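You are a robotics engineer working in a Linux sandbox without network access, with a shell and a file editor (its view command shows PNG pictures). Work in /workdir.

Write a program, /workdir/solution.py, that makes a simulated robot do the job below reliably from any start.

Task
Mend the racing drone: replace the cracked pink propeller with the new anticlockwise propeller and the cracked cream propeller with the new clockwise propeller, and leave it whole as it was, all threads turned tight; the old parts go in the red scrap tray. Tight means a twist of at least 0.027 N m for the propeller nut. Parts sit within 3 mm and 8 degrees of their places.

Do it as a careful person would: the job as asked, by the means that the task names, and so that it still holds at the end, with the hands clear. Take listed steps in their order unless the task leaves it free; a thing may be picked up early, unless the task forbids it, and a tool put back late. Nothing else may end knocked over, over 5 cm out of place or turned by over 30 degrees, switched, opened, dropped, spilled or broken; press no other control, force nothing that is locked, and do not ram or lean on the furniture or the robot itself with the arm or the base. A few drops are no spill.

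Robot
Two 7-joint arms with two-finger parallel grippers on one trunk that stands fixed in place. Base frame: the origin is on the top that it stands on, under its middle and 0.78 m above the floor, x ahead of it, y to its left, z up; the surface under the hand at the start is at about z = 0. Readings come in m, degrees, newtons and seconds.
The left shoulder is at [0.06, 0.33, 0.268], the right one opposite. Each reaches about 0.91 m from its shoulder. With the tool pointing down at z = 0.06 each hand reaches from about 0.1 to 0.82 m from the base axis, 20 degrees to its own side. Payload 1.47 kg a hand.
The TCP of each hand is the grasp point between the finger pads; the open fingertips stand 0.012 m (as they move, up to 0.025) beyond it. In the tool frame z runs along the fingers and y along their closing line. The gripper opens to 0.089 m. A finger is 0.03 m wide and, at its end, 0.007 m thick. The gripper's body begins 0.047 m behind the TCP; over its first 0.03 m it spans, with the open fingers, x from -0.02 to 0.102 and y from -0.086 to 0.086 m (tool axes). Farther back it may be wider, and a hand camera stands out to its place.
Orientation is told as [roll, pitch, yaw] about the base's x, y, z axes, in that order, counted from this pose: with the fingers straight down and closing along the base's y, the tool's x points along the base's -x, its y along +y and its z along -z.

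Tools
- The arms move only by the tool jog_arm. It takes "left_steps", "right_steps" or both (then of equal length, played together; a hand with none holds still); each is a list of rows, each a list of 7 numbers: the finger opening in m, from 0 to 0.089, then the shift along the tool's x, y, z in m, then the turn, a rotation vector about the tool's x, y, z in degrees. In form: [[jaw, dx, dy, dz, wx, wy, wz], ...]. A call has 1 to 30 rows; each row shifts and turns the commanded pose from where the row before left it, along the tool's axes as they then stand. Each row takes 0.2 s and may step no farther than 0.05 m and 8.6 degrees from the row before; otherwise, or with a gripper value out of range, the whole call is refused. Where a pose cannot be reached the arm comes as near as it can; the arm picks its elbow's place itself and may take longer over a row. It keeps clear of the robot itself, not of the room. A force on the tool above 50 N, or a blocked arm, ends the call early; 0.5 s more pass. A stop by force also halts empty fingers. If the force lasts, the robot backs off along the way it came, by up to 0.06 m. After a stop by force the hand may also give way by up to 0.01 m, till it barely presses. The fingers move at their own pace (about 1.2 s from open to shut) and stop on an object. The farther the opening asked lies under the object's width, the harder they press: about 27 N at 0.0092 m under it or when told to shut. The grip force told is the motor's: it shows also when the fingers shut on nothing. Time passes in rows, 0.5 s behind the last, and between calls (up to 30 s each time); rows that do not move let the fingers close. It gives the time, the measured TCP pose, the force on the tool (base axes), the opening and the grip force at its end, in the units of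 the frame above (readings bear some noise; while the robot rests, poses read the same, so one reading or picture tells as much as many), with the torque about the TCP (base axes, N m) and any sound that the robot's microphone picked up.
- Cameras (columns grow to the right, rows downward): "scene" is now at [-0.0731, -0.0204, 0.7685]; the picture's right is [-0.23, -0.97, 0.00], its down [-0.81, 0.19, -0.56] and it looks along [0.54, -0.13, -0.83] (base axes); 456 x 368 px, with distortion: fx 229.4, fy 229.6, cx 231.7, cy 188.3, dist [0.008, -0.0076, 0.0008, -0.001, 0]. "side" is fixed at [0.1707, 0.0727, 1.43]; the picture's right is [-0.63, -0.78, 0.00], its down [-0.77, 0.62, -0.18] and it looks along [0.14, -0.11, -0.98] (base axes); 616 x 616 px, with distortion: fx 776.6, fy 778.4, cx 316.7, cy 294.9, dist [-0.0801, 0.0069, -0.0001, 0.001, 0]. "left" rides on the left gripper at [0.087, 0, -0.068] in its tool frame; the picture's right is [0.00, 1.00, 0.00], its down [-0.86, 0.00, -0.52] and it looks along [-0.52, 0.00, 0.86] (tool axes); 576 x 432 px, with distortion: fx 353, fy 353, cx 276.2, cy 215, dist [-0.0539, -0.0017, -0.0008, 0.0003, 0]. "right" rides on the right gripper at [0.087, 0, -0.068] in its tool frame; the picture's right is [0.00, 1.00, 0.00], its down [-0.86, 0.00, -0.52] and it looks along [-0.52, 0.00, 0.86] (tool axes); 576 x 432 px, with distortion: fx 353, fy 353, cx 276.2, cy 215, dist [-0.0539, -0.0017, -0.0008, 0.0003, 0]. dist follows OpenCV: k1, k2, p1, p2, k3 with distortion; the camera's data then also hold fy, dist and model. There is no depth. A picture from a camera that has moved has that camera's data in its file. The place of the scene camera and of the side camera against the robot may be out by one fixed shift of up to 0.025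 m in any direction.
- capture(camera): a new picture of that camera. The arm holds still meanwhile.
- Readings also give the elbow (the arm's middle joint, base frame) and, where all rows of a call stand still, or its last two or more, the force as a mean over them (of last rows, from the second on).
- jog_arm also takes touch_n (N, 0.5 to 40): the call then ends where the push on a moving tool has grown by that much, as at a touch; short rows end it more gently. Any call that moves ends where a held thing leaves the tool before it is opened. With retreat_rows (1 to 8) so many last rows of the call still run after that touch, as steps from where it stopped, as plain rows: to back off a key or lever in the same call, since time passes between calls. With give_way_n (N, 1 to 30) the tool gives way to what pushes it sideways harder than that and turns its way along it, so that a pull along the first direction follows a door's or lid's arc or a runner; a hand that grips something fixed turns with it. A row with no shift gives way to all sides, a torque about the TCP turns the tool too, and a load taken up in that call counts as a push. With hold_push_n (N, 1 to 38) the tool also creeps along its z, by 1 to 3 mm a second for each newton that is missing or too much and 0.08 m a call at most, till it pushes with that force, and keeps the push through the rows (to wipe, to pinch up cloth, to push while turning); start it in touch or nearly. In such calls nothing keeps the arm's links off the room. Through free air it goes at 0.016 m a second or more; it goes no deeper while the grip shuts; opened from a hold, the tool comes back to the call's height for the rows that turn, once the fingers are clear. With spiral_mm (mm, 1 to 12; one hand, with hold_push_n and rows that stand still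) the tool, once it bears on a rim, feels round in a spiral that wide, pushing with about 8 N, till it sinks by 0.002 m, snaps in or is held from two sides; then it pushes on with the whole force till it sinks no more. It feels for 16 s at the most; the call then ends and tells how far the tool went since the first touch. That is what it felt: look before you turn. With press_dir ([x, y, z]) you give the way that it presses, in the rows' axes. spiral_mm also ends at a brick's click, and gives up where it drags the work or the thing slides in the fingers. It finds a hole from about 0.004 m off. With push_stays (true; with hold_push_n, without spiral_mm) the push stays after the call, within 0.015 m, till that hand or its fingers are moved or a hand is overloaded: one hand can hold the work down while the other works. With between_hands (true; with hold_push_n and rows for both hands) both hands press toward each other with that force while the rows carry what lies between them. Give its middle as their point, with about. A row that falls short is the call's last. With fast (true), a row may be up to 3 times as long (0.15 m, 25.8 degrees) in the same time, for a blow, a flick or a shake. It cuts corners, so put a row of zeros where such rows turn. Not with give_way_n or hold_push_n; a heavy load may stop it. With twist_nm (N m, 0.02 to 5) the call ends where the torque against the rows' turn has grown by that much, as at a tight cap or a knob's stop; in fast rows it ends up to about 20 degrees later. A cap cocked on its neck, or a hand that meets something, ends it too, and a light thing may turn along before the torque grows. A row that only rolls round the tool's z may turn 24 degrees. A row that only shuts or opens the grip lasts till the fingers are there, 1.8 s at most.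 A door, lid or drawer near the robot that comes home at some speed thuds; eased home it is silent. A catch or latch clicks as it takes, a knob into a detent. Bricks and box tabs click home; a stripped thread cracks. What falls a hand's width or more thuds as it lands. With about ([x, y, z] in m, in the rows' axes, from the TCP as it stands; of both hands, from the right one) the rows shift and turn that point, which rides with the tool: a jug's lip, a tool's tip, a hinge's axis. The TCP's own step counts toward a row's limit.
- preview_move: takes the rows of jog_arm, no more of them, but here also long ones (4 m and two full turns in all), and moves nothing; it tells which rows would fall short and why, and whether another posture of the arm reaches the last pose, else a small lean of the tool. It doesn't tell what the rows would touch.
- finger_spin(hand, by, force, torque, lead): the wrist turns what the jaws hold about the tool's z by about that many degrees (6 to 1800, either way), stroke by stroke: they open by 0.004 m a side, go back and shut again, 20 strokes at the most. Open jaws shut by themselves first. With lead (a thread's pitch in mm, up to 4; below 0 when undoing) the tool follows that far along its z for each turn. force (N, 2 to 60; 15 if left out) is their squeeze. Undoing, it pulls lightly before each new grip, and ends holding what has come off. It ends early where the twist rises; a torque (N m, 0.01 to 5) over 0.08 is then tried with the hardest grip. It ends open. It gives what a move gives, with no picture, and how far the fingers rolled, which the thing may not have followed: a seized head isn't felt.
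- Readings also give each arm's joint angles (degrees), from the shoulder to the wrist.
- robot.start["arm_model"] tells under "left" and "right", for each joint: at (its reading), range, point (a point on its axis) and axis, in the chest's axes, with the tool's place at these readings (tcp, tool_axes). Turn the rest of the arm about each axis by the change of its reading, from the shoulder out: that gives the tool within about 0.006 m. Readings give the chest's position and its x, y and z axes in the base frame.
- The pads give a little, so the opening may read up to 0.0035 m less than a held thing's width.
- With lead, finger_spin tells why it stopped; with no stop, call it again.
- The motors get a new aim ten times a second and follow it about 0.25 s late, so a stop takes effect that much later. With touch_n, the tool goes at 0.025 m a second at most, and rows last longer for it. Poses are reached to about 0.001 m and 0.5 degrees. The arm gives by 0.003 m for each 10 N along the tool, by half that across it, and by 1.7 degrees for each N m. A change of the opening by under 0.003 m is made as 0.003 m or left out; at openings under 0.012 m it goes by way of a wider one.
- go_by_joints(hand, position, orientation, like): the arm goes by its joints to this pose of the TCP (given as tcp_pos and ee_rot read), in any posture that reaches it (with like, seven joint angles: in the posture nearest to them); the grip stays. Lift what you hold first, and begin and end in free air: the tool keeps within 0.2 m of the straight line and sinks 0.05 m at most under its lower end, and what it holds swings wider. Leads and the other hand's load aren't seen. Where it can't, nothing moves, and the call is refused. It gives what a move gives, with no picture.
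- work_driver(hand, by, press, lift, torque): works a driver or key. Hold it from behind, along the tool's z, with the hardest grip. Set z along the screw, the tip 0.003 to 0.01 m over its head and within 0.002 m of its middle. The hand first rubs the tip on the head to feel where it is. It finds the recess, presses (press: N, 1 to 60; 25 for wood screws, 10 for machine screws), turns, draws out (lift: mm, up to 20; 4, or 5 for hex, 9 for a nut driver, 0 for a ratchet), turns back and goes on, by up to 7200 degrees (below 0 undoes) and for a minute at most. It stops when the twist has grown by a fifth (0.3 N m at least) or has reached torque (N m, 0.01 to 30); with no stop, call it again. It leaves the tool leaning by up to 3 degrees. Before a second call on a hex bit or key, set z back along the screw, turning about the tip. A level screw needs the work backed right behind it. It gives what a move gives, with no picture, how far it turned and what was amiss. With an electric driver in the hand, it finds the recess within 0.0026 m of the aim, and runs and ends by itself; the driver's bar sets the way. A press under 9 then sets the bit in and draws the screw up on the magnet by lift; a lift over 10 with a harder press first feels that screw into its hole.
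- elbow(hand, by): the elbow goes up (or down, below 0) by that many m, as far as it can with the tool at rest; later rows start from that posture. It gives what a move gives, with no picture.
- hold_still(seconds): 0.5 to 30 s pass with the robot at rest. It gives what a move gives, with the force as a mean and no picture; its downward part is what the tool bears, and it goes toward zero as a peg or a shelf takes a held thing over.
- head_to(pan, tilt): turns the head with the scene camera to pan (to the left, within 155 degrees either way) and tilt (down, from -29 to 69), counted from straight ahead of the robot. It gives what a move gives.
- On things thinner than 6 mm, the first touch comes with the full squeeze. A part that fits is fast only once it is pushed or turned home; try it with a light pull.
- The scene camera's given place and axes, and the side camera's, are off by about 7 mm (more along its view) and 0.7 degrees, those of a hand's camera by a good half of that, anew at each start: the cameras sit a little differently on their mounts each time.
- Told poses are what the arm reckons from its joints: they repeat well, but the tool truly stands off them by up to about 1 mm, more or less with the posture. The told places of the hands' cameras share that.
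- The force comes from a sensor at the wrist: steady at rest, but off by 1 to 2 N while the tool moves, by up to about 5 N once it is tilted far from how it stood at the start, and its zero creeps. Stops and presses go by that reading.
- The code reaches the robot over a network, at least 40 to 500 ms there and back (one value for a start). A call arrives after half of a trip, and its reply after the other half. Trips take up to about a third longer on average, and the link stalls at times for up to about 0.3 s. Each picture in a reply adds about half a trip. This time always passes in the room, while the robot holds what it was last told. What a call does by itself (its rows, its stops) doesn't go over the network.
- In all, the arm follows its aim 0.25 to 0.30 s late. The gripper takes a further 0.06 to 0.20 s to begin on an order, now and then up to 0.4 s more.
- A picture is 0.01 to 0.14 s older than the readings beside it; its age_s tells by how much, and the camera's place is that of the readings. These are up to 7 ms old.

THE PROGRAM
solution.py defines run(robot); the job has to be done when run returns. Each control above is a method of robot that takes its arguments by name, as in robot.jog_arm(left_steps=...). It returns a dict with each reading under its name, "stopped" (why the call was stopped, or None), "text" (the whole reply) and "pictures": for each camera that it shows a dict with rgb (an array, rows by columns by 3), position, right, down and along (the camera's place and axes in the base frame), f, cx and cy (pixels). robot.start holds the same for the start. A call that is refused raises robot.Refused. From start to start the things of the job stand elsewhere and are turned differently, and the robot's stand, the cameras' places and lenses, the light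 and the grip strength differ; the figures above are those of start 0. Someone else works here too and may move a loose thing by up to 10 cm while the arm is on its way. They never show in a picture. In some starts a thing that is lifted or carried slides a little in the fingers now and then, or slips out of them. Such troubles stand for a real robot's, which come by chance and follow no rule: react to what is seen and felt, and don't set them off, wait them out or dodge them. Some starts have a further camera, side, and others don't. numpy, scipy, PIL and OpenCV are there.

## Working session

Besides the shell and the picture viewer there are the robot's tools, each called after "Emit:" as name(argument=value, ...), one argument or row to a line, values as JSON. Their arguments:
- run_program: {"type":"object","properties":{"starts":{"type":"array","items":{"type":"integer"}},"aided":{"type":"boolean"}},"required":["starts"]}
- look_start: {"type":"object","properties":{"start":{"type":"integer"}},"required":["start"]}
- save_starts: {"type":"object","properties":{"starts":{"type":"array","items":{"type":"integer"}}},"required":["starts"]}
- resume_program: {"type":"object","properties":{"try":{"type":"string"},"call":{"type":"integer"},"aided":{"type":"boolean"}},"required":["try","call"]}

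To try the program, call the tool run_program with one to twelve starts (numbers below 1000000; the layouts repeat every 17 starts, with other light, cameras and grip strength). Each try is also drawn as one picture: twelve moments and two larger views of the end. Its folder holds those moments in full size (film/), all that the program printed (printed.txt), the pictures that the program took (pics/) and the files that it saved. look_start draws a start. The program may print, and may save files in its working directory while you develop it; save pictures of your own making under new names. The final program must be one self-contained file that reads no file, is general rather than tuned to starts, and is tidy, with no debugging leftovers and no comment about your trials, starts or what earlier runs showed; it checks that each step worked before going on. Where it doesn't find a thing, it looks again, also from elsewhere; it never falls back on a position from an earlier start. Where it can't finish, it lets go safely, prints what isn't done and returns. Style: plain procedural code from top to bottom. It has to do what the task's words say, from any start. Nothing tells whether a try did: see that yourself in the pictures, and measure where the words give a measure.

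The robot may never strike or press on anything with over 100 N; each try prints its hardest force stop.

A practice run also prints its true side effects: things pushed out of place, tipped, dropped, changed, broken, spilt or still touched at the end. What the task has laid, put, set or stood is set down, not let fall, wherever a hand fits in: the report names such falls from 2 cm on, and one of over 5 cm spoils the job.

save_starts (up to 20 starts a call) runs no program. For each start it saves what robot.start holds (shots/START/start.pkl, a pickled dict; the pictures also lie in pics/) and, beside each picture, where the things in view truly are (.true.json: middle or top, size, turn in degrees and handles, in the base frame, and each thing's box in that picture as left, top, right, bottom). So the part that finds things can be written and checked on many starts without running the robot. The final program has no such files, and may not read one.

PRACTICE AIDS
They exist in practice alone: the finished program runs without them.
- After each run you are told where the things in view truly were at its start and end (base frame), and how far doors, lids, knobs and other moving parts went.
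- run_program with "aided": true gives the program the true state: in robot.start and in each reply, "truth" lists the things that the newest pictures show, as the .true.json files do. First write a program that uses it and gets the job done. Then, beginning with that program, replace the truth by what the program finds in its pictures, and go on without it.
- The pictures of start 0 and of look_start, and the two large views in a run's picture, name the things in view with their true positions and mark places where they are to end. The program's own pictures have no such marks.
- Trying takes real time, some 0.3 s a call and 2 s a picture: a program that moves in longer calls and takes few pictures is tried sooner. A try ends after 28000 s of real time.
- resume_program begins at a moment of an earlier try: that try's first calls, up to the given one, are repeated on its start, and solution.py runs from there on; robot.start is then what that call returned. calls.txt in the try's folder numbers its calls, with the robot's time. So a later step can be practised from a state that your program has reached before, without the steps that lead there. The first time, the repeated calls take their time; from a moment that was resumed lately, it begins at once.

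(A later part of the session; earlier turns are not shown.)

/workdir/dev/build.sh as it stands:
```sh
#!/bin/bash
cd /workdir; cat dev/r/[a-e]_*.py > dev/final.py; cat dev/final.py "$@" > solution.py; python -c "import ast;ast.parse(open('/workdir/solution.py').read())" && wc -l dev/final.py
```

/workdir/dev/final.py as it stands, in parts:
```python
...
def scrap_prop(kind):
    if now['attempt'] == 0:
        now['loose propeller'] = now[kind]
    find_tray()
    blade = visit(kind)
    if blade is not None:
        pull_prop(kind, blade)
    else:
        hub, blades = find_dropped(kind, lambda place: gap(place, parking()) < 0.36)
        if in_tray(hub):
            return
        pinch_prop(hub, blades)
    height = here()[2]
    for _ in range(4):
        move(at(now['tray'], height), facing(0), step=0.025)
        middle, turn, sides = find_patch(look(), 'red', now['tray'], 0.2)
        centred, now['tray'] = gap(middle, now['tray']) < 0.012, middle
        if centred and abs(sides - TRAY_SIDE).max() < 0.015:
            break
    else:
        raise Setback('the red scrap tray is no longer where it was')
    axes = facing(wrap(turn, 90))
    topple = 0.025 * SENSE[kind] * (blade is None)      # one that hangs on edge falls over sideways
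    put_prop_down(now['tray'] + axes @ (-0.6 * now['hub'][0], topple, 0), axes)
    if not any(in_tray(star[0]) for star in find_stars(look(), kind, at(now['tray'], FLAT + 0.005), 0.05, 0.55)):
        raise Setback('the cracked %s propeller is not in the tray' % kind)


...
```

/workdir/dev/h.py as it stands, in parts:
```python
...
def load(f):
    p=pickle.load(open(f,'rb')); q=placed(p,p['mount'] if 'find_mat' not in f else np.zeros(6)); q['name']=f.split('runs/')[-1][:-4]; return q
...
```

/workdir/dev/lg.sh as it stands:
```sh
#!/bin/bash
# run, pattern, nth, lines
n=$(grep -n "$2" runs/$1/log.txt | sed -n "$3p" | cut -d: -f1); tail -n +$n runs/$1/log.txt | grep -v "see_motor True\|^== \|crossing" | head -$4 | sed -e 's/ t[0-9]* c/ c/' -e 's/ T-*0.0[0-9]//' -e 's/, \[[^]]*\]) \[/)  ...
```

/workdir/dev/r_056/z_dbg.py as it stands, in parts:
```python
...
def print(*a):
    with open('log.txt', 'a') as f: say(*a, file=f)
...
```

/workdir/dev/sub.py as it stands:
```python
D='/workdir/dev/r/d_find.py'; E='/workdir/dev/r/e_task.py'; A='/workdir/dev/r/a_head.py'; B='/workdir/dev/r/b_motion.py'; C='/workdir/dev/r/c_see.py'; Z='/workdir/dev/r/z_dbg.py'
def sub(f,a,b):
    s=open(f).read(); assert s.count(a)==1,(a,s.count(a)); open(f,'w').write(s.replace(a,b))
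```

View /workdir/dev/landed.png

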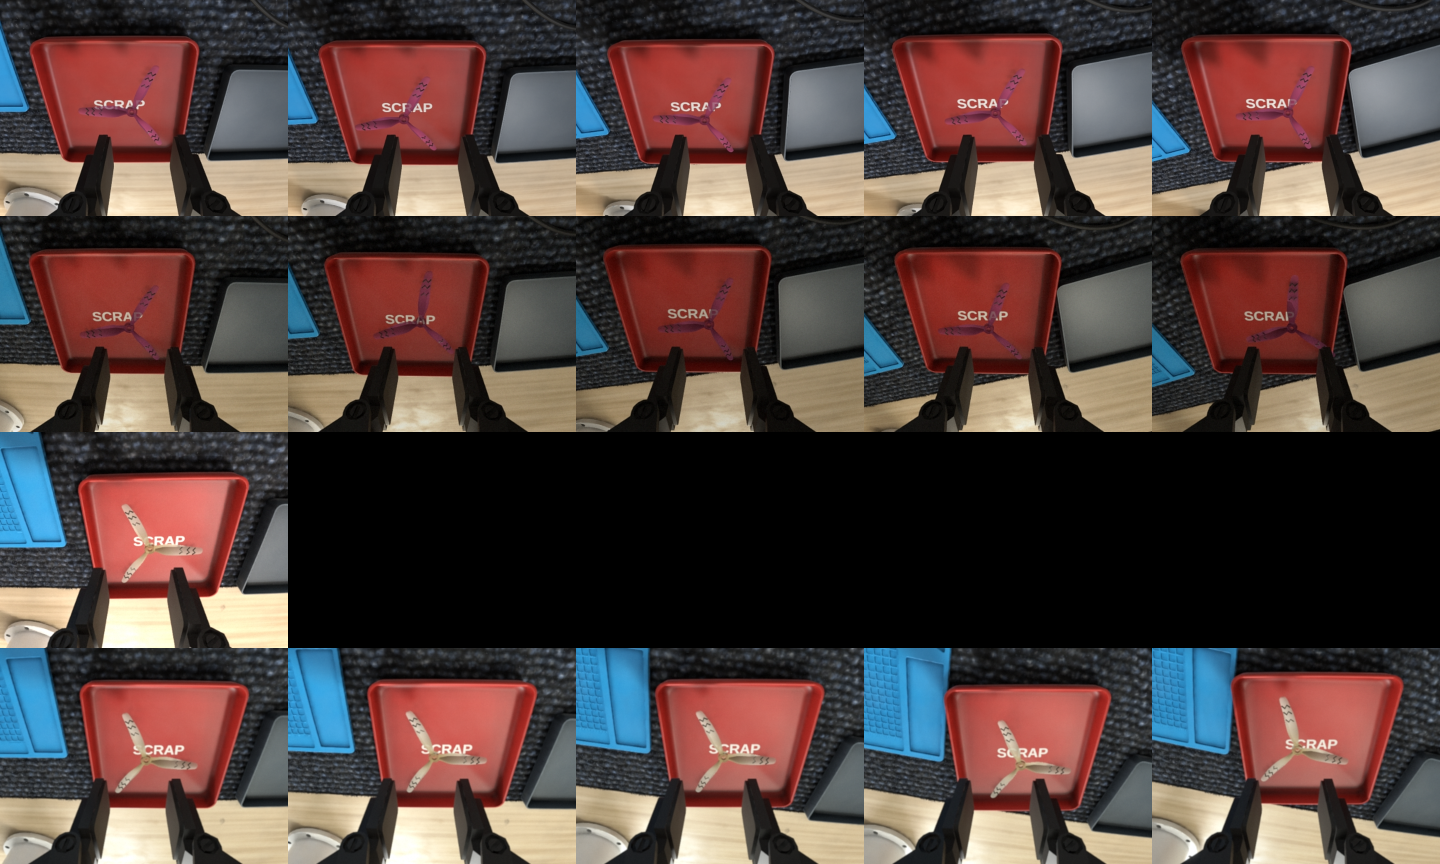

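```bash
cd /workdir && python - <<'E'
import pickle,glob
for s in (312,317):
    last=None
    for f in sorted(glob.glob('runs/057_start%d/*.pkl'%s)):
        p=pickle.load(open(f,'rb'))
        t=[(x.get('centre'),x.get('yaw')) for x in (p['truth'] or []) if x['name']=='red scrap tray' and 'centre' in x]
        if t and t[0]!=last: print(s,f.split('/')[-1],t[0]); last=t[0]
E
dev/lg.sh 057_start312 "pinch_prop" 1 8
```

```text
312 014_find_tray.pkl ([0.295, -0.605, 0.013], -90.0)
312 028_find_tray.pkl ([0.306, -0.611, 0.013], -96.0)
312 033_find_tray.pkl ([0.305, -0.612, 0.013], -96.0)
312 039_scrap_prop.pkl ([0.299, -0.617, 0.013], -96.0)
312 044_find_tray.pkl ([0.316, -0.625, 0.013], -102.0)
312 055_find_tray.pkl ([0.329, -0.636, 0.013], -108.0)
312 061_scrap_prop.pkl ([0.33, -0.638, 0.013], -108.0)
312 066_find_tray.pkl ([0.335, -0.645, 0.013], -112.0)
317 014_find_tray.pkl ([0.295, -0.555, 0.013], -90.0)
317 028_find_dropped.pkl ([0.298, -0.556, 0.013], -89.0)
317 031_find_tray.pkl ([0.293, -0.554, 0.013], -87.0)
317 036_find_tray.pkl ([0.294, -0.555, 0.013], -88.0)
317 047_find_tray.pkl ([0.306, -0.544, 0.013], -81.0)
317 053_scrap_prop.pkl ([0.306, -0.543, 0.013], -81.0)
317 058_find_tray.pkl ([0.317, -0.536, 0.013], -78.0)
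317 074_find_tray.pkl ([0.322, -0.537, 0.013], -76.0)
317 079_scrap_prop.pkl ([0.322, -0.538, 0.013], -77.0)
   pinch_prop  c133 [0.4359, -0.4802, 0.1728] h173 w0.0032 F[-0.5, 0.0, -0.2]
   touch True c138 [0.3129, -0.6314, 0.0486] h0 w0.0032 F[-0.2, 0.2, -0.2]
LANDED pink 0 1 [-0.029, -0.0039, 0.0215] [('[-0.0133, -0.015]', '93.97', '0.9494')] ['cracked pink p [0.286, -0.61, 0.008] y-3.0 t0']
   fit_star ([0.2802, -0.621, 0.0092], [[-0.1818, 0.9833, -0.0033], [-0.7936, -0.6084, 0.0003], [0.8786, -0.4775, 0.0031]], 0.9927) #27 ['cr
   touch True c153 [0.2565, -0.6393, 0.0295] h-143 w0.0265 F[0.1, 0.2, 0.4]
   touch True c154 [0.2565, -0.6393, 0.0295] h-143 w0.0265 F[0.0, 0.2, 0.1]
   pinch_prop  c167 [0.2555, -0.6381, 0.1727] h-142 w0.0032 F[0.0, 0.0, -0.1]
   find_tray  [0.3065, -0.6119, 0.025]
```

```bash
cd /workdir && python - <<'E'
exec(open('dev/sub.py').read())
sub(E,"topple = 0.025 *","topple = 0.017 *")
E
dev/build.sh; cmp solution.py dev/final.py && md5sum solution.py; grep -n -B1 -A2 "topple =" solution.py
```

```text
1302 dev/final.py
611066e1fe9e6b54aa7f380aeedde720  solution.py
1187-    axes = facing(wrap(turn, 90))
1188:    topple = 0.017 * SENSE[kind] * (blade is None)      # one that hangs on edge falls over sideways
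1189-    put_prop_down(now['tray'] + axes @ (-0.6 * now['hub'][0], topple, 0), axes)
1190-    if not any(in_tray(star[0]) for star in find_stars(look(), kind, at(now['tray'], FLAT + 0.005), 0.05, 0.55)):
```

Emit:
run_program(
  starts=[418,419,420,421,422,423,424,510,511,512,513,514],
  aided=false,
)

```text
start 418: the program ran to its end; ended at 975 s after 422 calls; force stops 0; side effects: none; picture: runs/058_start418/film.png
truly, at the start (base frame, m): clockwise propeller middle [0.461, -0.05, 0.035], turned -90.0 degrees; anticlockwise propeller middle [0.508, 0.271, 0.024], turned -59.0 degrees; anticlockwise propeller middle [0.332, -0.046, 0.035], turned -90.0 degrees; clockwise propeller middle [0.574, 0.158, 0.024], turned -59.0 degrees; propeller nut middle [0.472, -0.056, 0.041], turned -90.0 degrees; propeller nut middle [0.473, -0.234, 0.041], turned -90.0 degrees; propeller nut middle [0.336, -0.058, 0.041], turned -90.0 degrees; propeller nut middle [0.339, -0.237, 0.041], turned -90.0 degrees; cracked pink propeller middle [0.483, -0.238, 0.035], turned -90.0 degrees; cracked cream propeller middle [0.346, -0.228, 0.035], turned -90.0 degrees; red scrap tray top [0.295, -0.505, 0.004], turned -90.0 degrees; battery connector middle [0.415, -0.11, 0.055], turned to 67.1 degrees (shut 0.0, open 82.0); front right motor middle [0.336, -0.058, 0.022], turned to -0.0 degrees (shut 0.0, open 360.0); coiled cable middle [0.688, -0.394, 0.467], turned -4.0 degrees; rear right motor middle [0.472, -0.056, 0.022], turned to -0.0 degrees (shut 0.0, open 360.0); racing drone middle [0.403, -0.147, 0.047], turned -90.0 degrees
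truly, at the end (base frame, m): clockwise propeller middle [0.454, -0.057, 0.035], turned -91.0 degrees; anticlockwise propeller middle [0.451, -0.238, 0.035], turned 91.0 degrees; anticlockwise propeller middle [0.325, -0.05, 0.035], turned -91.0 degrees; clockwise propeller middle [0.339, -0.245, 0.035], turned -155.0 degrees; propeller nut middle [0.464, -0.064, 0.041], turned -91.0 degrees; propeller nut middle [0.461, -0.242, 0.041], turned -41.0 degrees; propeller nut middle [0.328, -0.063, 0.041], turned -91.0 degrees; propeller nut middle [0.327, -0.242, 0.041], turned -25.0 degrees; cracked pink propeller middle [0.292, -0.492, 0.008], turned 171.0 degrees; cracked cream propeller middle [0.294, -0.47, 0.015], turned -44.0 degrees; red scrap tray top [0.295, -0.505, 0.004], turned -90.0 degrees; rear left motor middle [0.461, -0.242, 0.022], turned to 34.9 degrees (shut 0.0, open 360.0); front left motor middle [0.327, -0.242, 0.022], turned to 51.5 degrees (shut 0.0, open 360.0); racing drone middle [0.393, -0.153, 0.047], turned -91.0 degrees; battery connector middle [0.406, -0.116, 0.055], turned to 67.1 degrees (shut 0.0, open 82.0); silicone repair mat middle [0.433, -0.166, 0.004], turned -90.0 degrees
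truly, parts that move: battery connector turns from 0 (shut) to 82 (open) degrees: 67.1 at the start, 67.1 to 67.1 on the way, 67.1 at the end; front right motor turns from 0 (shut) to 360 (open) degrees: -0 at the start, -0 to -0 on the way, 0 at the end; rear right motor turns from 0 (shut) to 360 (open) degrees: -0 at the start, -0 to -0 on the way, -0 at the end; front left motor turns from 0 (shut) to 360 (open) degrees: -0 at the start, -0 to 122.4 on the way, 51.5 at the end; rear left motor turns from 0 (shut) to 360 (open) degrees: -0 at the start, -40.5 to 56.5 on the way, 34.9 at the end; second screw box lid turns from 0 (shut) to 150 (open) degrees: -0 at the start, -0 to -0 on the way, -0 at the end; third screw box lid turns from 0 (shut) to 150 (open) degrees: -0 at the start, -0 to -0 on the way, -0 at the end; first screw box lid turns from 0 (shut) to 150 (open) degrees: -0 at the start, -0 to -0 on the way, -0 at the end
Both propellers are replaced and their nuts are tight.

start 419: the program ran to its end; ended at 1038 s after 434 calls; force stops 0; side effects: none; picture: runs/058_start419/film.png
truly, at the start (base frame, m): clockwise propeller middle [0.461, -0.1, 0.035], turned -90.0 degrees; anticlockwise propeller middle [0.506, 0.226, 0.024], turned -85.0 degrees; anticlockwise propeller middle [0.332, -0.096, 0.035], turned -90.0 degrees; clockwise propeller middle [0.514, 0.096, 0.024], turned -85.0 degrees; propeller nut middle [0.472, -0.106, 0.041], turned -90.0 degrees; propeller nut middle [0.473, -0.284, 0.041], turned -90.0 degrees; propeller nut middle [0.336, -0.108, 0.041], turned -90.0 degrees; propeller nut middle [0.339, -0.287, 0.041], turned -90.0 degrees; cracked pink propeller middle [0.483, -0.288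, 0.035], turned -90.0 degrees; cracked cream propeller middle [0.346, -0.278, 0.035], turned -90.0 degrees; red scrap tray top [0.295, -0.555, 0.004], turned -90.0 degrees; coiled cable middle [0.688, -0.444, 0.467], turned -4.0 degrees; soldering iron middle [0.663, -0.592, 0.113], turned -91.0 degrees; red scrap tray middle [0.295, -0.555, 0.013], turned -90.0 degrees; drinking glass middle [0.606, -0.488, 0.052], turned -90.0 degrees; soldering iron cord middle [0.485, -0.677, 0.037]
truly, at the end (base frame, m): clockwise propeller middle [0.454, -0.105, 0.035], turned -92.0 degrees; anticlockwise propeller middle [0.468, -0.285, 0.035], turned -41.0 degrees; anticlockwise propeller middle [0.325, -0.096, 0.035], turned -92.0 degrees; clockwise propeller middle [0.335, -0.291, 0.035], turned -157.0 degrees; propeller nut middle [0.464, -0.112, 0.041], turned -92.0 degrees; propeller nut middle [0.458, -0.29, 0.041], turned -55.0 degrees; propeller nut middle [0.328, -0.108, 0.041], turned -92.0 degrees; propeller nut middle [0.324, -0.287, 0.041], turned -40.0 degrees; cracked pink propeller middle [0.288, -0.539, 0.008], turned 170.0 degrees; cracked cream propeller middle [0.295, -0.519, 0.015], turned -39.0 degrees; red scrap tray top [0.295, -0.555, 0.004], turned -90.0 degrees; rear left motor middle [0.458, -0.29, 0.022], turned to 108.8 degrees (shut 0.0, open 360.0); front left motor middle [0.324, -0.287, 0.022], turned to 43.3 degrees (shut 0.0, open 360.0); racing drone middle [0.392, -0.199, 0.047], turned -92.0 degrees; battery connector middle [0.405, -0.163, 0.055], turned to 67.1 degrees (shut 0.0, open 82.0); silicone repair mat middle [0.433, -0.216, 0.004], turned -90.0 degrees
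truly, parts that move: battery connector turns from 0 (shut) to 82 (open) degrees: 67.1 at the start, 67.1 to 67.1 on the way, 67.1 at the end; front left motor turns from 0 (shut) to 360 (open) degrees: -0 at the start, -0 to 117.4 on the way, 43.3 at the end; front right motor turns from 0 (shut) to 360 (open) degrees: -0 at the start, -0 to -0 on the way, 0 at the end; rear left motor turns from 0 (shut) to 360 (open) degrees: -0 at the start, -39.9 to 140.4 on the way, 108.8 at the end; rear right motor turns from 0 (shut) to 360 (open) degrees: 0 at the start, 0 to 0 on the way, 0 at the end; second screw box lid turns from 0 (shut) to 150 (open) degrees: -0 at the start, -0 to -0 on the way, -0 at the end; third screw box lid turns from 0 (shut) to 150 (open) degrees: -0 at the start, -0 to -0 on the way, -0 at the end; first screw box lid turns from 0 (shut) to 150 (open) degrees: -0 at the start, -0 to -0 on the way, -0 at the end
Both propellers are replaced and their nuts are tight.

start 420: the program ran to its end; ended at 995 s after 429 calls; force stops 0; side effects: none; picture: runs/058_start420/film.png
truly, at the start (base frame, m): clockwise propeller middle [0.461, -0.15, 0.035], turned -90.0 degrees; anticlockwise propeller middle [0.554, 0.169, 0.024], turned -102.0 degrees; anticlockwise propeller middle [0.332, -0.146, 0.035], turned -90.0 degrees; clockwise propeller middle [0.523, 0.042, 0.024], turned -102.0 degrees; propeller nut middle [0.472, -0.156, 0.041], turned -90.0 degrees; propeller nut middle [0.473, -0.334, 0.041], turned -90.0 degrees; propeller nut middle [0.336, -0.158, 0.041], turned -90.0 degrees; propeller nut middle [0.339, -0.337, 0.041], turned -90.0 degrees; cracked pink propeller middle [0.483, -0.338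, 0.035], turned -90.0 degrees; cracked cream propeller middle [0.346, -0.328, 0.035], turned -90.0 degrees; red scrap tray top [0.295, -0.605, 0.004], turned -90.0 degrees; battery connector middle [0.415, -0.21, 0.055], turned to 67.1 degrees (shut 0.0, open 82.0); front right motor middle [0.336, -0.158, 0.022], turned to -0.0 degrees (shut 0.0, open 360.0); rear right motor middle [0.472, -0.156, 0.022], turned to -0.0 degrees (shut 0.0, open 360.0); coiled cable middle [0.688, -0.494, 0.467], turned -4.0 degrees; clockwise spare propeller middle [0.271, 0.019, 0.004], turned -40.0 degrees
truly, at the end (base frame, m): clockwise propeller middle [0.46, -0.144, 0.035], turned -90.0 degrees; anticlockwise propeller middle [0.481, -0.323, 0.035], turned -39.0 degrees; anticlockwise propeller middle [0.331, -0.14, 0.035], turned -90.0 degrees; clockwise propeller middle [0.349, -0.333, 0.035], turned -150.0 degrees; propeller nut middle [0.47, -0.15, 0.041], turned -90.0 degrees; propeller nut middle [0.472, -0.328, 0.041], turned 117.0 degrees; propeller nut middle [0.334, -0.153, 0.041], turned -90.0 degrees; propeller nut middle [0.338, -0.332, 0.041], turned -40.0 degrees; cracked pink propeller middle [0.291, -0.589, 0.008], turned 171.0 degrees; cracked cream propeller middle [0.298, -0.568, 0.015], turned -40.0 degrees; red scrap tray top [0.295, -0.605, 0.004], turned -90.0 degrees; rear left motor middle [0.472, -0.328, 0.022], turned to 51.5 degrees (shut 0.0, open 360.0); front left motor middle [0.338, -0.332, 0.022], turned to 47.8 degrees (shut 0.0, open 360.0); racing drone middle [0.402, -0.241, 0.047], turned -90.0 degrees; silicone repair mat middle [0.434, -0.266, 0.004], turned -90.0 degrees; battery connector middle [0.414, -0.204, 0.055], turned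 to 67.1 degrees (shut 0.0, open 82.0)
truly, parts that move: battery connector turns from 0 (shut) to 82 (open) degrees: 67.1 at the start, 67.1 to 67.1 on the way, 67.1 at the end; front right motor turns from 0 (shut) to 360 (open) degrees: -0 at the start, -0 to -0 on the way, -0 at the end; rear right motor turns from 0 (shut) to 360 (open) degrees: -0 at the start, -0 to -0 on the way, -0 at the end; front left motor turns from 0 (shut) to 360 (open) degrees: -0 at the start, -11 to 111.6 on the way, 47.8 at the end; rear left motor turns from 0 (shut) to 360 (open) degrees: -0 at the start, -27.4 to 77.7 on the way, 51.5 at the end; second screw box lid turns from 0 (shut) to 150 (open) degrees: -0 at the start, -0 to -0 on the way, -0 at the end; third screw box lid turns from 0 (shut) to 150 (open) degrees: -0 at the start, -0 to -0 on the way, -0 at the end; first screw box lid turns from 0 (shut) to 150 (open) degrees: -0 at the start, -0 to -0 on the way, -0 at the end
Both propellers are replaced and their nuts are tight.

start 421: the program ran to its end; ended at 1264 s after 519 calls; force stops 0; side effects: none; picture: runs/058_start421/film.png
truly, at the start (base frame, m): clockwise propeller middle [0.461, -0.05, 0.035], turned -90.0 degrees; anticlockwise propeller middle [0.486, 0.276, 0.024], turned -81.0 degrees; anticlockwise propeller middle [0.332, -0.046, 0.035], turned -90.0 degrees; clockwise propeller middle [0.505, 0.147, 0.024], turned -81.0 degrees; propeller nut middle [0.472, -0.056, 0.041], turned -90.0 degrees; propeller nut middle [0.473, -0.234, 0.041], turned -90.0 degrees; propeller nut middle [0.339, -0.237, 0.041], turned -90.0 degrees; cracked pink propeller middle [0.483, -0.238, 0.035], turned -90.0 degrees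; cracked cream propeller middle [0.346, -0.228, 0.035], turned -90.0 degrees; red scrap tray top [0.295, -0.505, 0.004], turned -90.0 degrees; battery connector middle [0.415, -0.11, 0.055], turned to 67.1 degrees (shut 0.0, open 82.0); rear right motor middle [0.472, -0.056, 0.022], turned to -0.0 degrees (shut 0.0, open 360.0); first screw box lid middle [0.555, 0.012, 0.01], turned to -0.0 degrees (shut 0.0, open 150.0); second screw box lid middle [0.555, -0.028, 0.01], turned to -0.0 degrees (shut 0.0, open 150.0); front right motor middle [0.336, -0.058, 0.022], turned to -0.0 degrees (shut 0.0, open 360.0); third screw box lid middle [0.555, -0.069, 0.01], turned to -0.0 degrees (shut 0.0, open 150.0)
truly, at the end (base frame, m): clockwise propeller middle [0.457, -0.049, 0.035], turned -86.0 degrees; anticlockwise propeller middle [0.492, -0.226, 0.035], turned -33.0 degrees; anticlockwise propeller middle [0.328, -0.055, 0.035], turned -86.0 degrees; clockwise propeller middle [0.36, -0.247, 0.035], turned -153.0 degrees; propeller nut middle [0.468, -0.055, 0.041], turned -86.0 degrees; propeller nut middle [0.482, -0.232, 0.041], turned -47.0 degrees; propeller nut middle [0.349, -0.245, 0.041], turned -26.0 degrees; cracked pink propeller middle [0.286, -0.52, 0.009], turned -126.0 degrees; cracked cream propeller middle [0.296, -0.469, 0.01], turned -45.0 degrees; red scrap tray top [0.295, -0.505, 0.004], turned -90.0 degrees; rear left motor middle [0.482, -0.232, 0.022], turned to 49.6 degrees (shut 0.0, open 360.0); front left motor middle [0.349, -0.245, 0.022], turned to 53.0 degrees (shut 0.0, open 360.0); racing drone middle [0.406, -0.15, 0.047], turned -86.0 degrees; silicone repair mat middle [0.435, -0.166, 0.004], turned -90.0 degrees; battery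 connector middle [0.416, -0.112, 0.055], turned to 67.1 degrees (shut 0.0, open 82.0); drinking glass middle [0.605, -0.438, 0.052], turned -90.0 degrees
truly, parts that move: battery connector turns from 0 (shut) to 82 (open) degrees: 67.1 at the start, 67.1 to 67.1 on the way, 67.1 at the end; rear right motor turns from 0 (shut) to 360 (open) degrees: -0 at the start, -0 to -0 on the way, -0 at the end; first screw box lid turns from 0 (shut) to 150 (open) degrees: -0 at the start, -0 to -0 on the way, -0 at the end; second screw box lid turns from 0 (shut) to 150 (open) degrees: -0 at the start, -0 to -0 on the way, -0 at the end; front right motor turns from 0 (shut) to 360 (open) degrees: -0 at the start, -0 to -0 on the way, -0 at the end; third screw box lid turns from 0 (shut) to 150 (open) degrees: -0 at the start, -0 to -0 on the way, -0 at the end; front left motor turns from 0 (shut) to 360 (open) degrees: -0 at the start, -0 to 124.3 on the way, 53 at the end; rear left motor turns from 0 (shut) to 360 (open) degrees: -0 at the start, -40.6 to 78.1 on the way, 49.6 at the end
While scrapping the cracked pink propeller: the propeller slipped out of the fingers.
While scrapping the cracked pink propeller: the propeller slipped out of the fingers.
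While scrapping the cracked pink propeller: the fingers do not get hold of the propeller.
Both propellers are replaced and their nuts are tight.

start 422: the program ran to its end; ended at 1008 s after 424 calls; force stops 0; side effects: none; picture: runs/058_start422/film.png
truly, at the start (base frame, m): clockwise propeller middle [0.411, -0.15, 0.035], turned -90.0 degrees; anticlockwise propeller middle [0.479, 0.174, 0.024], turned -63.0 degrees; anticlockwise propeller middle [0.282, -0.146, 0.035], turned -90.0 degrees; clockwise propeller middle [0.537, 0.057, 0.024], turned -63.0 degrees; propeller nut middle [0.422, -0.156, 0.041], turned -90.0 degrees; propeller nut middle [0.423, -0.334, 0.041], turned -90.0 degrees; propeller nut middle [0.286, -0.158, 0.041], turned -90.0 degrees; propeller nut middle [0.289, -0.337, 0.041], turned -90.0 degrees; cracked pink propeller middle [0.433, -0.338, 0.035], turned -90.0 degrees; cracked cream propeller middle [0.296, -0.328, 0.035], turned -90.0 degrees; battery connector middle [0.365, -0.21, 0.055], turned to 67.1 degrees (shut 0.0, open 82.0); rear right motor middle [0.422, -0.156, 0.022], turned to -0.0 degrees (shut 0.0, open 360.0); first screw box lid middle [0.505, -0.087, 0.01], turned to -0.0 degrees (shut 0.0, open 150.0); front right motor middle [0.286, -0.158, 0.022], turned to -0.0 degrees (shut 0.0, open 360.0); second screw box lid middle [0.505, -0.127, 0.01], turned to -0.0 degrees (shut 0.0, open 150.0); rear left motor middle [0.423, -0.334, 0.022], turned to -0.0 degrees (shut 0.0, open 360.0)
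truly, at the end (base frame, m): clockwise propeller middle [0.405, -0.148, 0.035], turned -93.0 degrees; anticlockwise propeller middle [0.396, -0.328, 0.035], turned 85.0 degrees; anticlockwise propeller middle [0.276, -0.137, 0.035], turned -93.0 degrees; clockwise propeller middle [0.283, -0.331, 0.035], turned -153.0 degrees; propeller nut middle [0.415, -0.155, 0.041], turned -93.0 degrees; propeller nut middle [0.405, -0.333, 0.041], turned 4.0 degrees; propeller nut middle [0.279, -0.149, 0.041], turned -93.0 degrees; propeller nut middle [0.272, -0.328, 0.041], turned 84.0 degrees; cracked pink propeller middle [0.238, -0.589, 0.008], turned 169.0 degrees; cracked cream propeller middle [0.246, -0.568, 0.015], turned -40.0 degrees; red scrap tray top [0.245, -0.605, 0.004], turned -90.0 degrees; rear left motor middle [0.405, -0.333, 0.022], turned to 58.0 degrees (shut 0.0, open 360.0); front left motor middle [0.272, -0.328, 0.022], turned to 49.2 degrees (shut 0.0, open 360.0); racing drone middle [0.341, -0.242, 0.047], turned -93.0 degrees; silicone repair mat middle [0.383, -0.266, 0.004], turned -90.0 degrees; battery connector middle [0.355, -0.206, 0.055], turned to 67.1 degrees (shut 0.0, open 82.0)
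truly, parts that move: battery connector turns from 0 (shut) to 82 (open) degrees: 67.1 at the start, 67.1 to 67.1 on the way, 67.1 at the end; rear right motor turns from 0 (shut) to 360 (open) degrees: -0 at the start, -0 to -0 on the way, 0 at the end; first screw box lid turns from 0 (shut) to 150 (open) degrees: -0 at the start, -0 to -0 on the way, -0 at the end; front right motor turns from 0 (shut) to 360 (open) degrees: -0 at the start, -0 to -0 on the way, 0 at the end; second screw box lid turns from 0 (shut) to 150 (open) degrees: -0 at the start, -0 to -0 on the way, -0 at the end; rear left motor turns from 0 (shut) to 360 (open) degrees: -0 at the start, -25.2 to 74.9 on the way, 58 at the end; front left motor turns from 0 (shut) to 360 (open) degrees: -0 at the start, -6.2 to 107.4 on the way, 49.2 at the end; third screw box lid turns from 0 (shut) to 150 (open) degrees: -0 at the start, -0 to -0 on the way, -0 at the end
Both propellers are replaced and their nuts are tight.

start 423: the program ran to its end; ended at 1024 s after 422 calls; force stops 0; side effects: none; picture: runs/058_start423/film.png
truly, at the start (base frame, m): clockwise propeller middle [0.461, -0.1, 0.035], turned -90.0 degrees; anticlockwise propeller middle [0.548, 0.23, 0.024], turned -90.0 degrees; anticlockwise propeller middle [0.332, -0.096, 0.035], turned -90.0 degrees; clockwise propeller middle [0.545, 0.1, 0.024], turned -90.0 degrees; propeller nut middle [0.472, -0.106, 0.041], turned -90.0 degrees; propeller nut middle [0.473, -0.284, 0.041], turned -90.0 degrees; propeller nut middle [0.336, -0.108, 0.041], turned -90.0 degrees; propeller nut middle [0.339, -0.287, 0.041], turned -90.0 degrees; cracked pink propeller middle [0.483, -0.288, 0.035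], turned -90.0 degrees; cracked cream propeller middle [0.346, -0.278, 0.035], turned -90.0 degrees; red scrap tray top [0.295, -0.555, 0.004], turned -90.0 degrees; coiled cable middle [0.688, -0.444, 0.467], turned -4.0 degrees; soldering iron middle [0.663, -0.592, 0.113], turned -91.0 degrees; drinking glass middle [0.605, -0.488, 0.052], turned -90.0 degrees; soldering iron cord middle [0.485, -0.677, 0.037]; red scrap tray middle [0.295, -0.555, 0.013], turned -90.0 degrees
truly, at the end (base frame, m): clockwise propeller middle [0.456, -0.103, 0.035], turned -87.0 degrees; anticlockwise propeller middle [0.487, -0.281, 0.035], turned -34.0 degrees; anticlockwise propeller middle [0.327, -0.107, 0.035], turned -87.0 degrees; clockwise propeller middle [0.355, -0.3, 0.035], turned -152.0 degrees; propeller nut middle [0.467, -0.109, 0.041], turned -87.0 degrees; propeller nut middle [0.478, -0.287, 0.041], turned -49.0 degrees; propeller nut middle [0.331, -0.119, 0.041], turned -87.0 degrees; propeller nut middle [0.344, -0.297, 0.041], turned -24.0 degrees; cracked pink propeller middle [0.291, -0.542, 0.008], turned 173.0 degrees; cracked cream propeller middle [0.295, -0.52, 0.015], turned -44.0 degrees; red scrap tray top [0.295, -0.555, 0.004], turned -90.0 degrees; rear left motor middle [0.478, -0.287, 0.022], turned to 52.4 degrees (shut 0.0, open 360.0); front left motor middle [0.344, -0.297, 0.022], turned to 43.5 degrees (shut 0.0, open 360.0); racing drone middle [0.403, -0.203, 0.047], turned -87.0 degrees; battery connector middle [0.413, -0.166, 0.055], turned to 67.1 degrees (shut 0.0, open 82.0); silicone repair mat middle [0.434, -0.216, 0.004], turned -90.0 degrees
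truly, parts that move: battery connector turns from 0 (shut) to 82 (open) degrees: 67.1 at the start, 67.1 to 67.1 on the way, 67.1 at the end; front left motor turns from 0 (shut) to 360 (open) degrees: -0 at the start, -1.4 to 107.9 on the way, 43.5 at the end; front right motor turns from 0 (shut) to 360 (open) degrees: -0 at the start, -0 to -0 on the way, 0 at the end; rear left motor turns from 0 (shut) to 360 (open) degrees: -0 at the start, -40.3 to 76.8 on the way, 52.4 at the end; rear right motor turns from 0 (shut) to 360 (open) degrees: 0 at the start, 0 to 0 on the way, 0 at the end; second screw box lid turns from 0 (shut) to 150 (open) degrees: -0 at the start, -0 to -0 on the way, -0 at the end; third screw box lid turns from 0 (shut) to 150 (open) degrees: -0 at the start, -0 to -0 on the way, -0 at the end; first screw box lid turns from 0 (shut) to 150 (open) degrees: -0 at the start, -0 to -0 on the way, -0 at the end
Both propellers are replaced and their nuts are tight.

start 424: the program ran to its end; ended at 1223 s after 489 calls; force stops 0; side effects: none; picture: runs/058_start424/film.png
truly, at the start (base frame, m): clockwise propeller middle [0.411, -0.2, 0.035], turned -90.0 degrees; anticlockwise propeller middle [0.451, 0.123, 0.024], turned -70.0 degrees; anticlockwise propeller middle [0.282, -0.196, 0.035], turned -90.0 degrees; clockwise propeller middle [0.491, -0.001, 0.024], turned -70.0 degrees; propeller nut middle [0.422, -0.206, 0.041], turned -90.0 degrees; propeller nut middle [0.423, -0.384, 0.041], turned -90.0 degrees; propeller nut middle [0.286, -0.208, 0.041], turned -90.0 degrees; propeller nut middle [0.289, -0.387, 0.041], turned -90.0 degrees; cracked pink propeller middle [0.433, -0.388,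 0.035], turned -90.0 degrees; cracked cream propeller middle [0.296, -0.378, 0.035], turned -90.0 degrees; red scrap tray top [0.245, -0.655, 0.004], turned -90.0 degrees; coiled cable middle [0.638, -0.544, 0.467], turned -4.0 degrees; propeller stand middle [0.451, 0.052, 0.015], turned -70.0 degrees; rear left motor middle [0.423, -0.384, 0.022], turned to -0.0 degrees (shut 0.0, open 360.0); first screw box lid middle [0.505, -0.137, 0.01], turned to -0.0 degrees (shut 0.0, open 150.0); front left motor middle [0.289, -0.387, 0.022], turned to -0.0 degrees (shut 0.0, open 360.0)
truly, at the end (base frame, m): clockwise propeller middle [0.404, -0.198, 0.035], turned -83.0 degrees; anticlockwise propeller middle [0.429, -0.376, 0.035], turned 95.0 degrees; anticlockwise propeller middle [0.276, -0.21, 0.035], turned -83.0 degrees; clockwise propeller middle [0.303, -0.389, 0.035], turned -33.0 degrees; propeller nut middle [0.415, -0.203, 0.041], turned -83.0 degrees; propeller nut middle [0.439, -0.379, 0.041], turned -1.0 degrees; propeller nut middle [0.281, -0.222, 0.041], turned -83.0 degrees; propeller nut middle [0.307, -0.4, 0.041], turned -11.0 degrees; cracked pink propeller middle [0.245, -0.643, 0.008], turned 173.0 degrees; cracked cream propeller middle [0.247, -0.619, 0.015], turned -45.0 degrees; red scrap tray top [0.245, -0.655, 0.004], turned -90.0 degrees; front left motor middle [0.307, -0.4, 0.022], turned to 46.1 degrees (shut 0.0, open 360.0); rear left motor middle [0.439, -0.379, 0.022], turned to 29.4 degrees (shut 0.0, open 360.0); racing drone middle [0.359, -0.302, 0.047], turned -83.0 degrees; silicone repair mat middle [0.385, -0.316, 0.004], turned -90.0 degrees; battery connector middle [0.366, -0.263, 0.055], turned to 67.1 degrees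 (shut 0.0, open 82.0)
truly, parts that move: rear left motor turns from 0 (shut) to 360 (open) degrees: -0 at the start, -33.8 to 52.6 on the way, 29.4 at the end; first screw box lid turns from 0 (shut) to 150 (open) degrees: -0 at the start, -0 to -0 on the way, -0 at the end; front left motor turns from 0 (shut) to 360 (open) degrees: -0 at the start, -0.5 to 126.1 on the way, 46.1 at the end; battery connector turns from 0 (shut) to 82 (open) degrees: 67.1 at the start, 67.1 to 67.1 on the way, 67.1 at the end; front right motor turns from 0 (shut) to 360 (open) degrees: -0 at the start, -0 to -0 on the way, -0 at the end; rear right motor turns from 0 (shut) to 360 (open) degrees: -0 at the start, -0 to -0 on the way, -0 at the end; second screw box lid turns from 0 (shut) to 150 (open) degrees: -0 at the start, -0 to -0 on the way, -0 at the end; third screw box lid turns from 0 (shut) to 150 (open) degrees: -0 at the start, -0 to -0 on the way, -0 at the end
While fitting the new cream propeller: the propeller slipped out of the fingers.
Both propellers are replaced and their nuts are tight.

start 510: the program ran to its end; ended at 997 s after 438 calls; force stops 0; side effects: none; picture: runs/058_start510/film.png
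truly, at the start (base frame, m): clockwise propeller middle [0.461, -0.05, 0.035], turned -90.0 degrees; anticlockwise propeller middle [0.52, 0.27, 0.024], turned -70.0 degrees; anticlockwise propeller middle [0.332, -0.046, 0.035], turned -90.0 degrees; clockwise propeller middle [0.561, 0.146, 0.024], turned -70.0 degrees; propeller nut middle [0.472, -0.056, 0.041], turned -90.0 degrees; propeller nut middle [0.473, -0.234, 0.041], turned -90.0 degrees; propeller nut middle [0.336, -0.058, 0.041], turned -90.0 degrees; propeller nut middle [0.339, -0.237, 0.041], turned -90.0 degrees; cracked pink propeller middle [0.483, -0.238, 0.035], turned -90.0 degrees; cracked cream propeller middle [0.346, -0.228, 0.035], turned -90.0 degrees; red scrap tray top [0.295, -0.505, 0.004], turned -90.0 degrees; battery connector middle [0.415, -0.11, 0.055], turned to 67.1 degrees (shut 0.0, open 82.0); red scrap tray middle [0.295, -0.505, 0.013], turned -90.0 degrees; rear right motor middle [0.472, -0.056, 0.022], turned to -0.0 degrees (shut 0.0, open 360.0); drinking glass middle [0.605, -0.438, 0.052], turned -90.0 degrees; soldering iron cord middle [0.485, -0.627, 0.037]
truly, at the end (base frame, m): clockwise propeller middle [0.458, -0.05, 0.035], turned -86.0 degrees; anticlockwise propeller middle [0.472, -0.23, 0.035], turned 94.0 degrees; anticlockwise propeller middle [0.329, -0.055, 0.035], turned -86.0 degrees; clockwise propeller middle [0.36, -0.248, 0.035], turned -150.0 degrees; propeller nut middle [0.469, -0.056, 0.041], turned -86.0 degrees; propeller nut middle [0.483, -0.233, 0.041], turned -36.0 degrees; propeller nut middle [0.334, -0.067, 0.041], turned -86.0 degrees; propeller nut middle [0.349, -0.246, 0.041], turned -22.0 degrees; cracked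 pink propeller middle [0.291, -0.491, 0.009], turned 172.0 degrees; cracked cream propeller middle [0.272, -0.451, 0.014], turned -45.0 degrees; red scrap tray top [0.295, -0.505, 0.004], turned -90.0 degrees; rear left motor middle [0.483, -0.233, 0.022], turned to 49.8 degrees (shut 0.0, open 360.0); front left motor middle [0.349, -0.246, 0.022], turned to 42.9 degrees (shut 0.0, open 360.0); racing drone middle [0.407, -0.151, 0.047], turned -86.0 degrees; silicone repair mat middle [0.434, -0.166, 0.004], turned -90.0 degrees; battery connector middle [0.416, -0.113, 0.055], turned to 67.1 degrees (shut 0.0, open 82.0)
truly, parts that move: battery connector turns from 0 (shut) to 82 (open) degrees: 67.1 at the start, 67.1 to 67.1 on the way, 67.1 at the end; rear right motor turns from 0 (shut) to 360 (open) degrees: -0 at the start, -0 to -0 on the way, -0 at the end; front left motor turns from 0 (shut) to 360 (open) degrees: -0 at the start, -0.1 to 109.7 on the way, 42.9 at the end; rear left motor turns from 0 (shut) to 360 (open) degrees: -0 at the start, -39.9 to 68.4 on the way, 49.8 at the end; front right motor turns from 0 (shut) to 360 (open) degrees: -0 at the start, -0 to -0 on the way, -0 at the end; second screw box lid turns from 0 (shut) to 150 (open) degrees: -0 at the start, -0 to -0 on the way, -0 at the end; third screw box lid turns from 0 (shut) to 150 (open) degrees: -0 at the start, -0 to -0 on the way, -0 at the end; first screw box lid turns from 0 (shut) to 150 (open) degrees: -0 at the start, -0 to -0 on the way, -0 at the end
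While scrapping the cracked cream propeller: the propeller slipped out of the fingers.
Both propellers are replaced and their nuts are tight.

start 511: the program ran to its end; ended at 1015 s after 421 calls; force stops 0; side effects: none; picture: runs/058_start511/film.png
truly, at the start (base frame, m): clockwise propeller middle [0.461, -0.15, 0.035], turned -90.0 degrees; anticlockwise propeller middle [0.552, 0.17, 0.024], turned -73.0 degrees; anticlockwise propeller middle [0.332, -0.146, 0.035], turned -90.0 degrees; clockwise propeller middle [0.588, 0.044, 0.024], turned -73.0 degrees; propeller nut middle [0.472, -0.156, 0.041], turned -90.0 degrees; propeller nut middle [0.473, -0.334, 0.041], turned -90.0 degrees; propeller nut middle [0.339, -0.337, 0.041], turned -90.0 degrees; cracked pink propeller middle [0.483, -0.338, 0.035], turned -90.0 degrees; cracked cream propeller middle [0.346, -0.328, 0.035], turned -90.0 degrees; red scrap tray top [0.295, -0.605, 0.004], turned -90.0 degrees; red scrap tray middle [0.295, -0.605, 0.013], turned -90.0 degrees; coiled cable middle [0.688, -0.494, 0.467], turned -4.0 degrees; front left motor middle [0.339, -0.337, 0.022], turned to -0.0 degrees (shut 0.0, open 360.0); drinking glass middle [0.606, -0.538, 0.052], turned -90.0 degrees; rear left motor middle [0.473, -0.334, 0.022], turned to -0.0 degrees (shut 0.0, open 360.0); soldering iron middle [0.663, -0.642, 0.113], turned -91.0 degrees
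truly, at the end (base frame, m): clockwise propeller middle [0.457, -0.142, 0.035], turned -86.0 degrees; anticlockwise propeller middle [0.471, -0.321, 0.035], turned 92.0 degrees; anticlockwise propeller middle [0.328, -0.147, 0.035], turned -86.0 degrees; clockwise propeller middle [0.359, -0.339, 0.035], turned -150.0 degrees; propeller nut middle [0.468, -0.148, 0.041], turned -86.0 degrees; propeller nut middle [0.481, -0.325, 0.041], turned 12.0 degrees; propeller nut middle [0.333, -0.159, 0.041], turned -86.0 degrees; propeller nut middle [0.348, -0.337, 0.041], turned -37.0 degrees; cracked pink propeller middle [0.294, -0.589, 0.008], turned 171.0 degrees; cracked cream propeller middle [0.297, -0.568, 0.015], turned -43.0 degrees; red scrap tray top [0.295, -0.605, 0.004], turned -90.0 degrees; rear left motor middle [0.481, -0.325, 0.022], turned to 65.4 degrees (shut 0.0, open 360.0); front left motor middle [0.348, -0.337, 0.022], turned to -0.8 degrees (shut 0.0, open 360.0); racing drone middle [0.406, -0.243, 0.047], turned -86.0 degrees; silicone repair mat middle [0.435, -0.265, 0.004], turned -90.0 degrees; battery connector middle [0.415, -0.205, 0.055], turned to 67.1 degrees (shut 0.0, open 82.0)
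truly, parts that move: front left motor turns from 0 (shut) to 360 (open) degrees: -0 at the start, -35.6 to 65.9 on the way, -0.8 at the end; rear left motor turns from 0 (shut) to 360 (open) degrees: -0 at the start, -27 to 84.1 on the way, 65.4 at the end; battery connector turns from 0 (shut) to 82 (open) degrees: 67.1 at the start, 67.1 to 67.1 on the way, 67.1 at the end; front right motor turns from 0 (shut) to 360 (open) degrees: -0 at the start, -0 to -0 on the way, -0 at the end; rear right motor turns from 0 (shut) to 360 (open) degrees: -0 at the start, -0 to -0 on the way, -0 at the end; third screw box lid turns from 0 (shut) to 150 (open) degrees: -0 at the start, -0 to -0 on the way, -0 at the end; second screw box lid turns from 0 (shut) to 150 (open) degrees: -0 at the start, -0 to -0 on the way, -0 at the end; first screw box lid turns from 0 (shut) to 150 (open) degrees: -0 at the start, -0 to -0 on the way, -0 at the end
Both propellers are replaced and their nuts are tight.

start 512: the program ran to its end; ended at 986 s after 422 calls; force stops 0; side effects: none; picture: runs/058_start512/film.png
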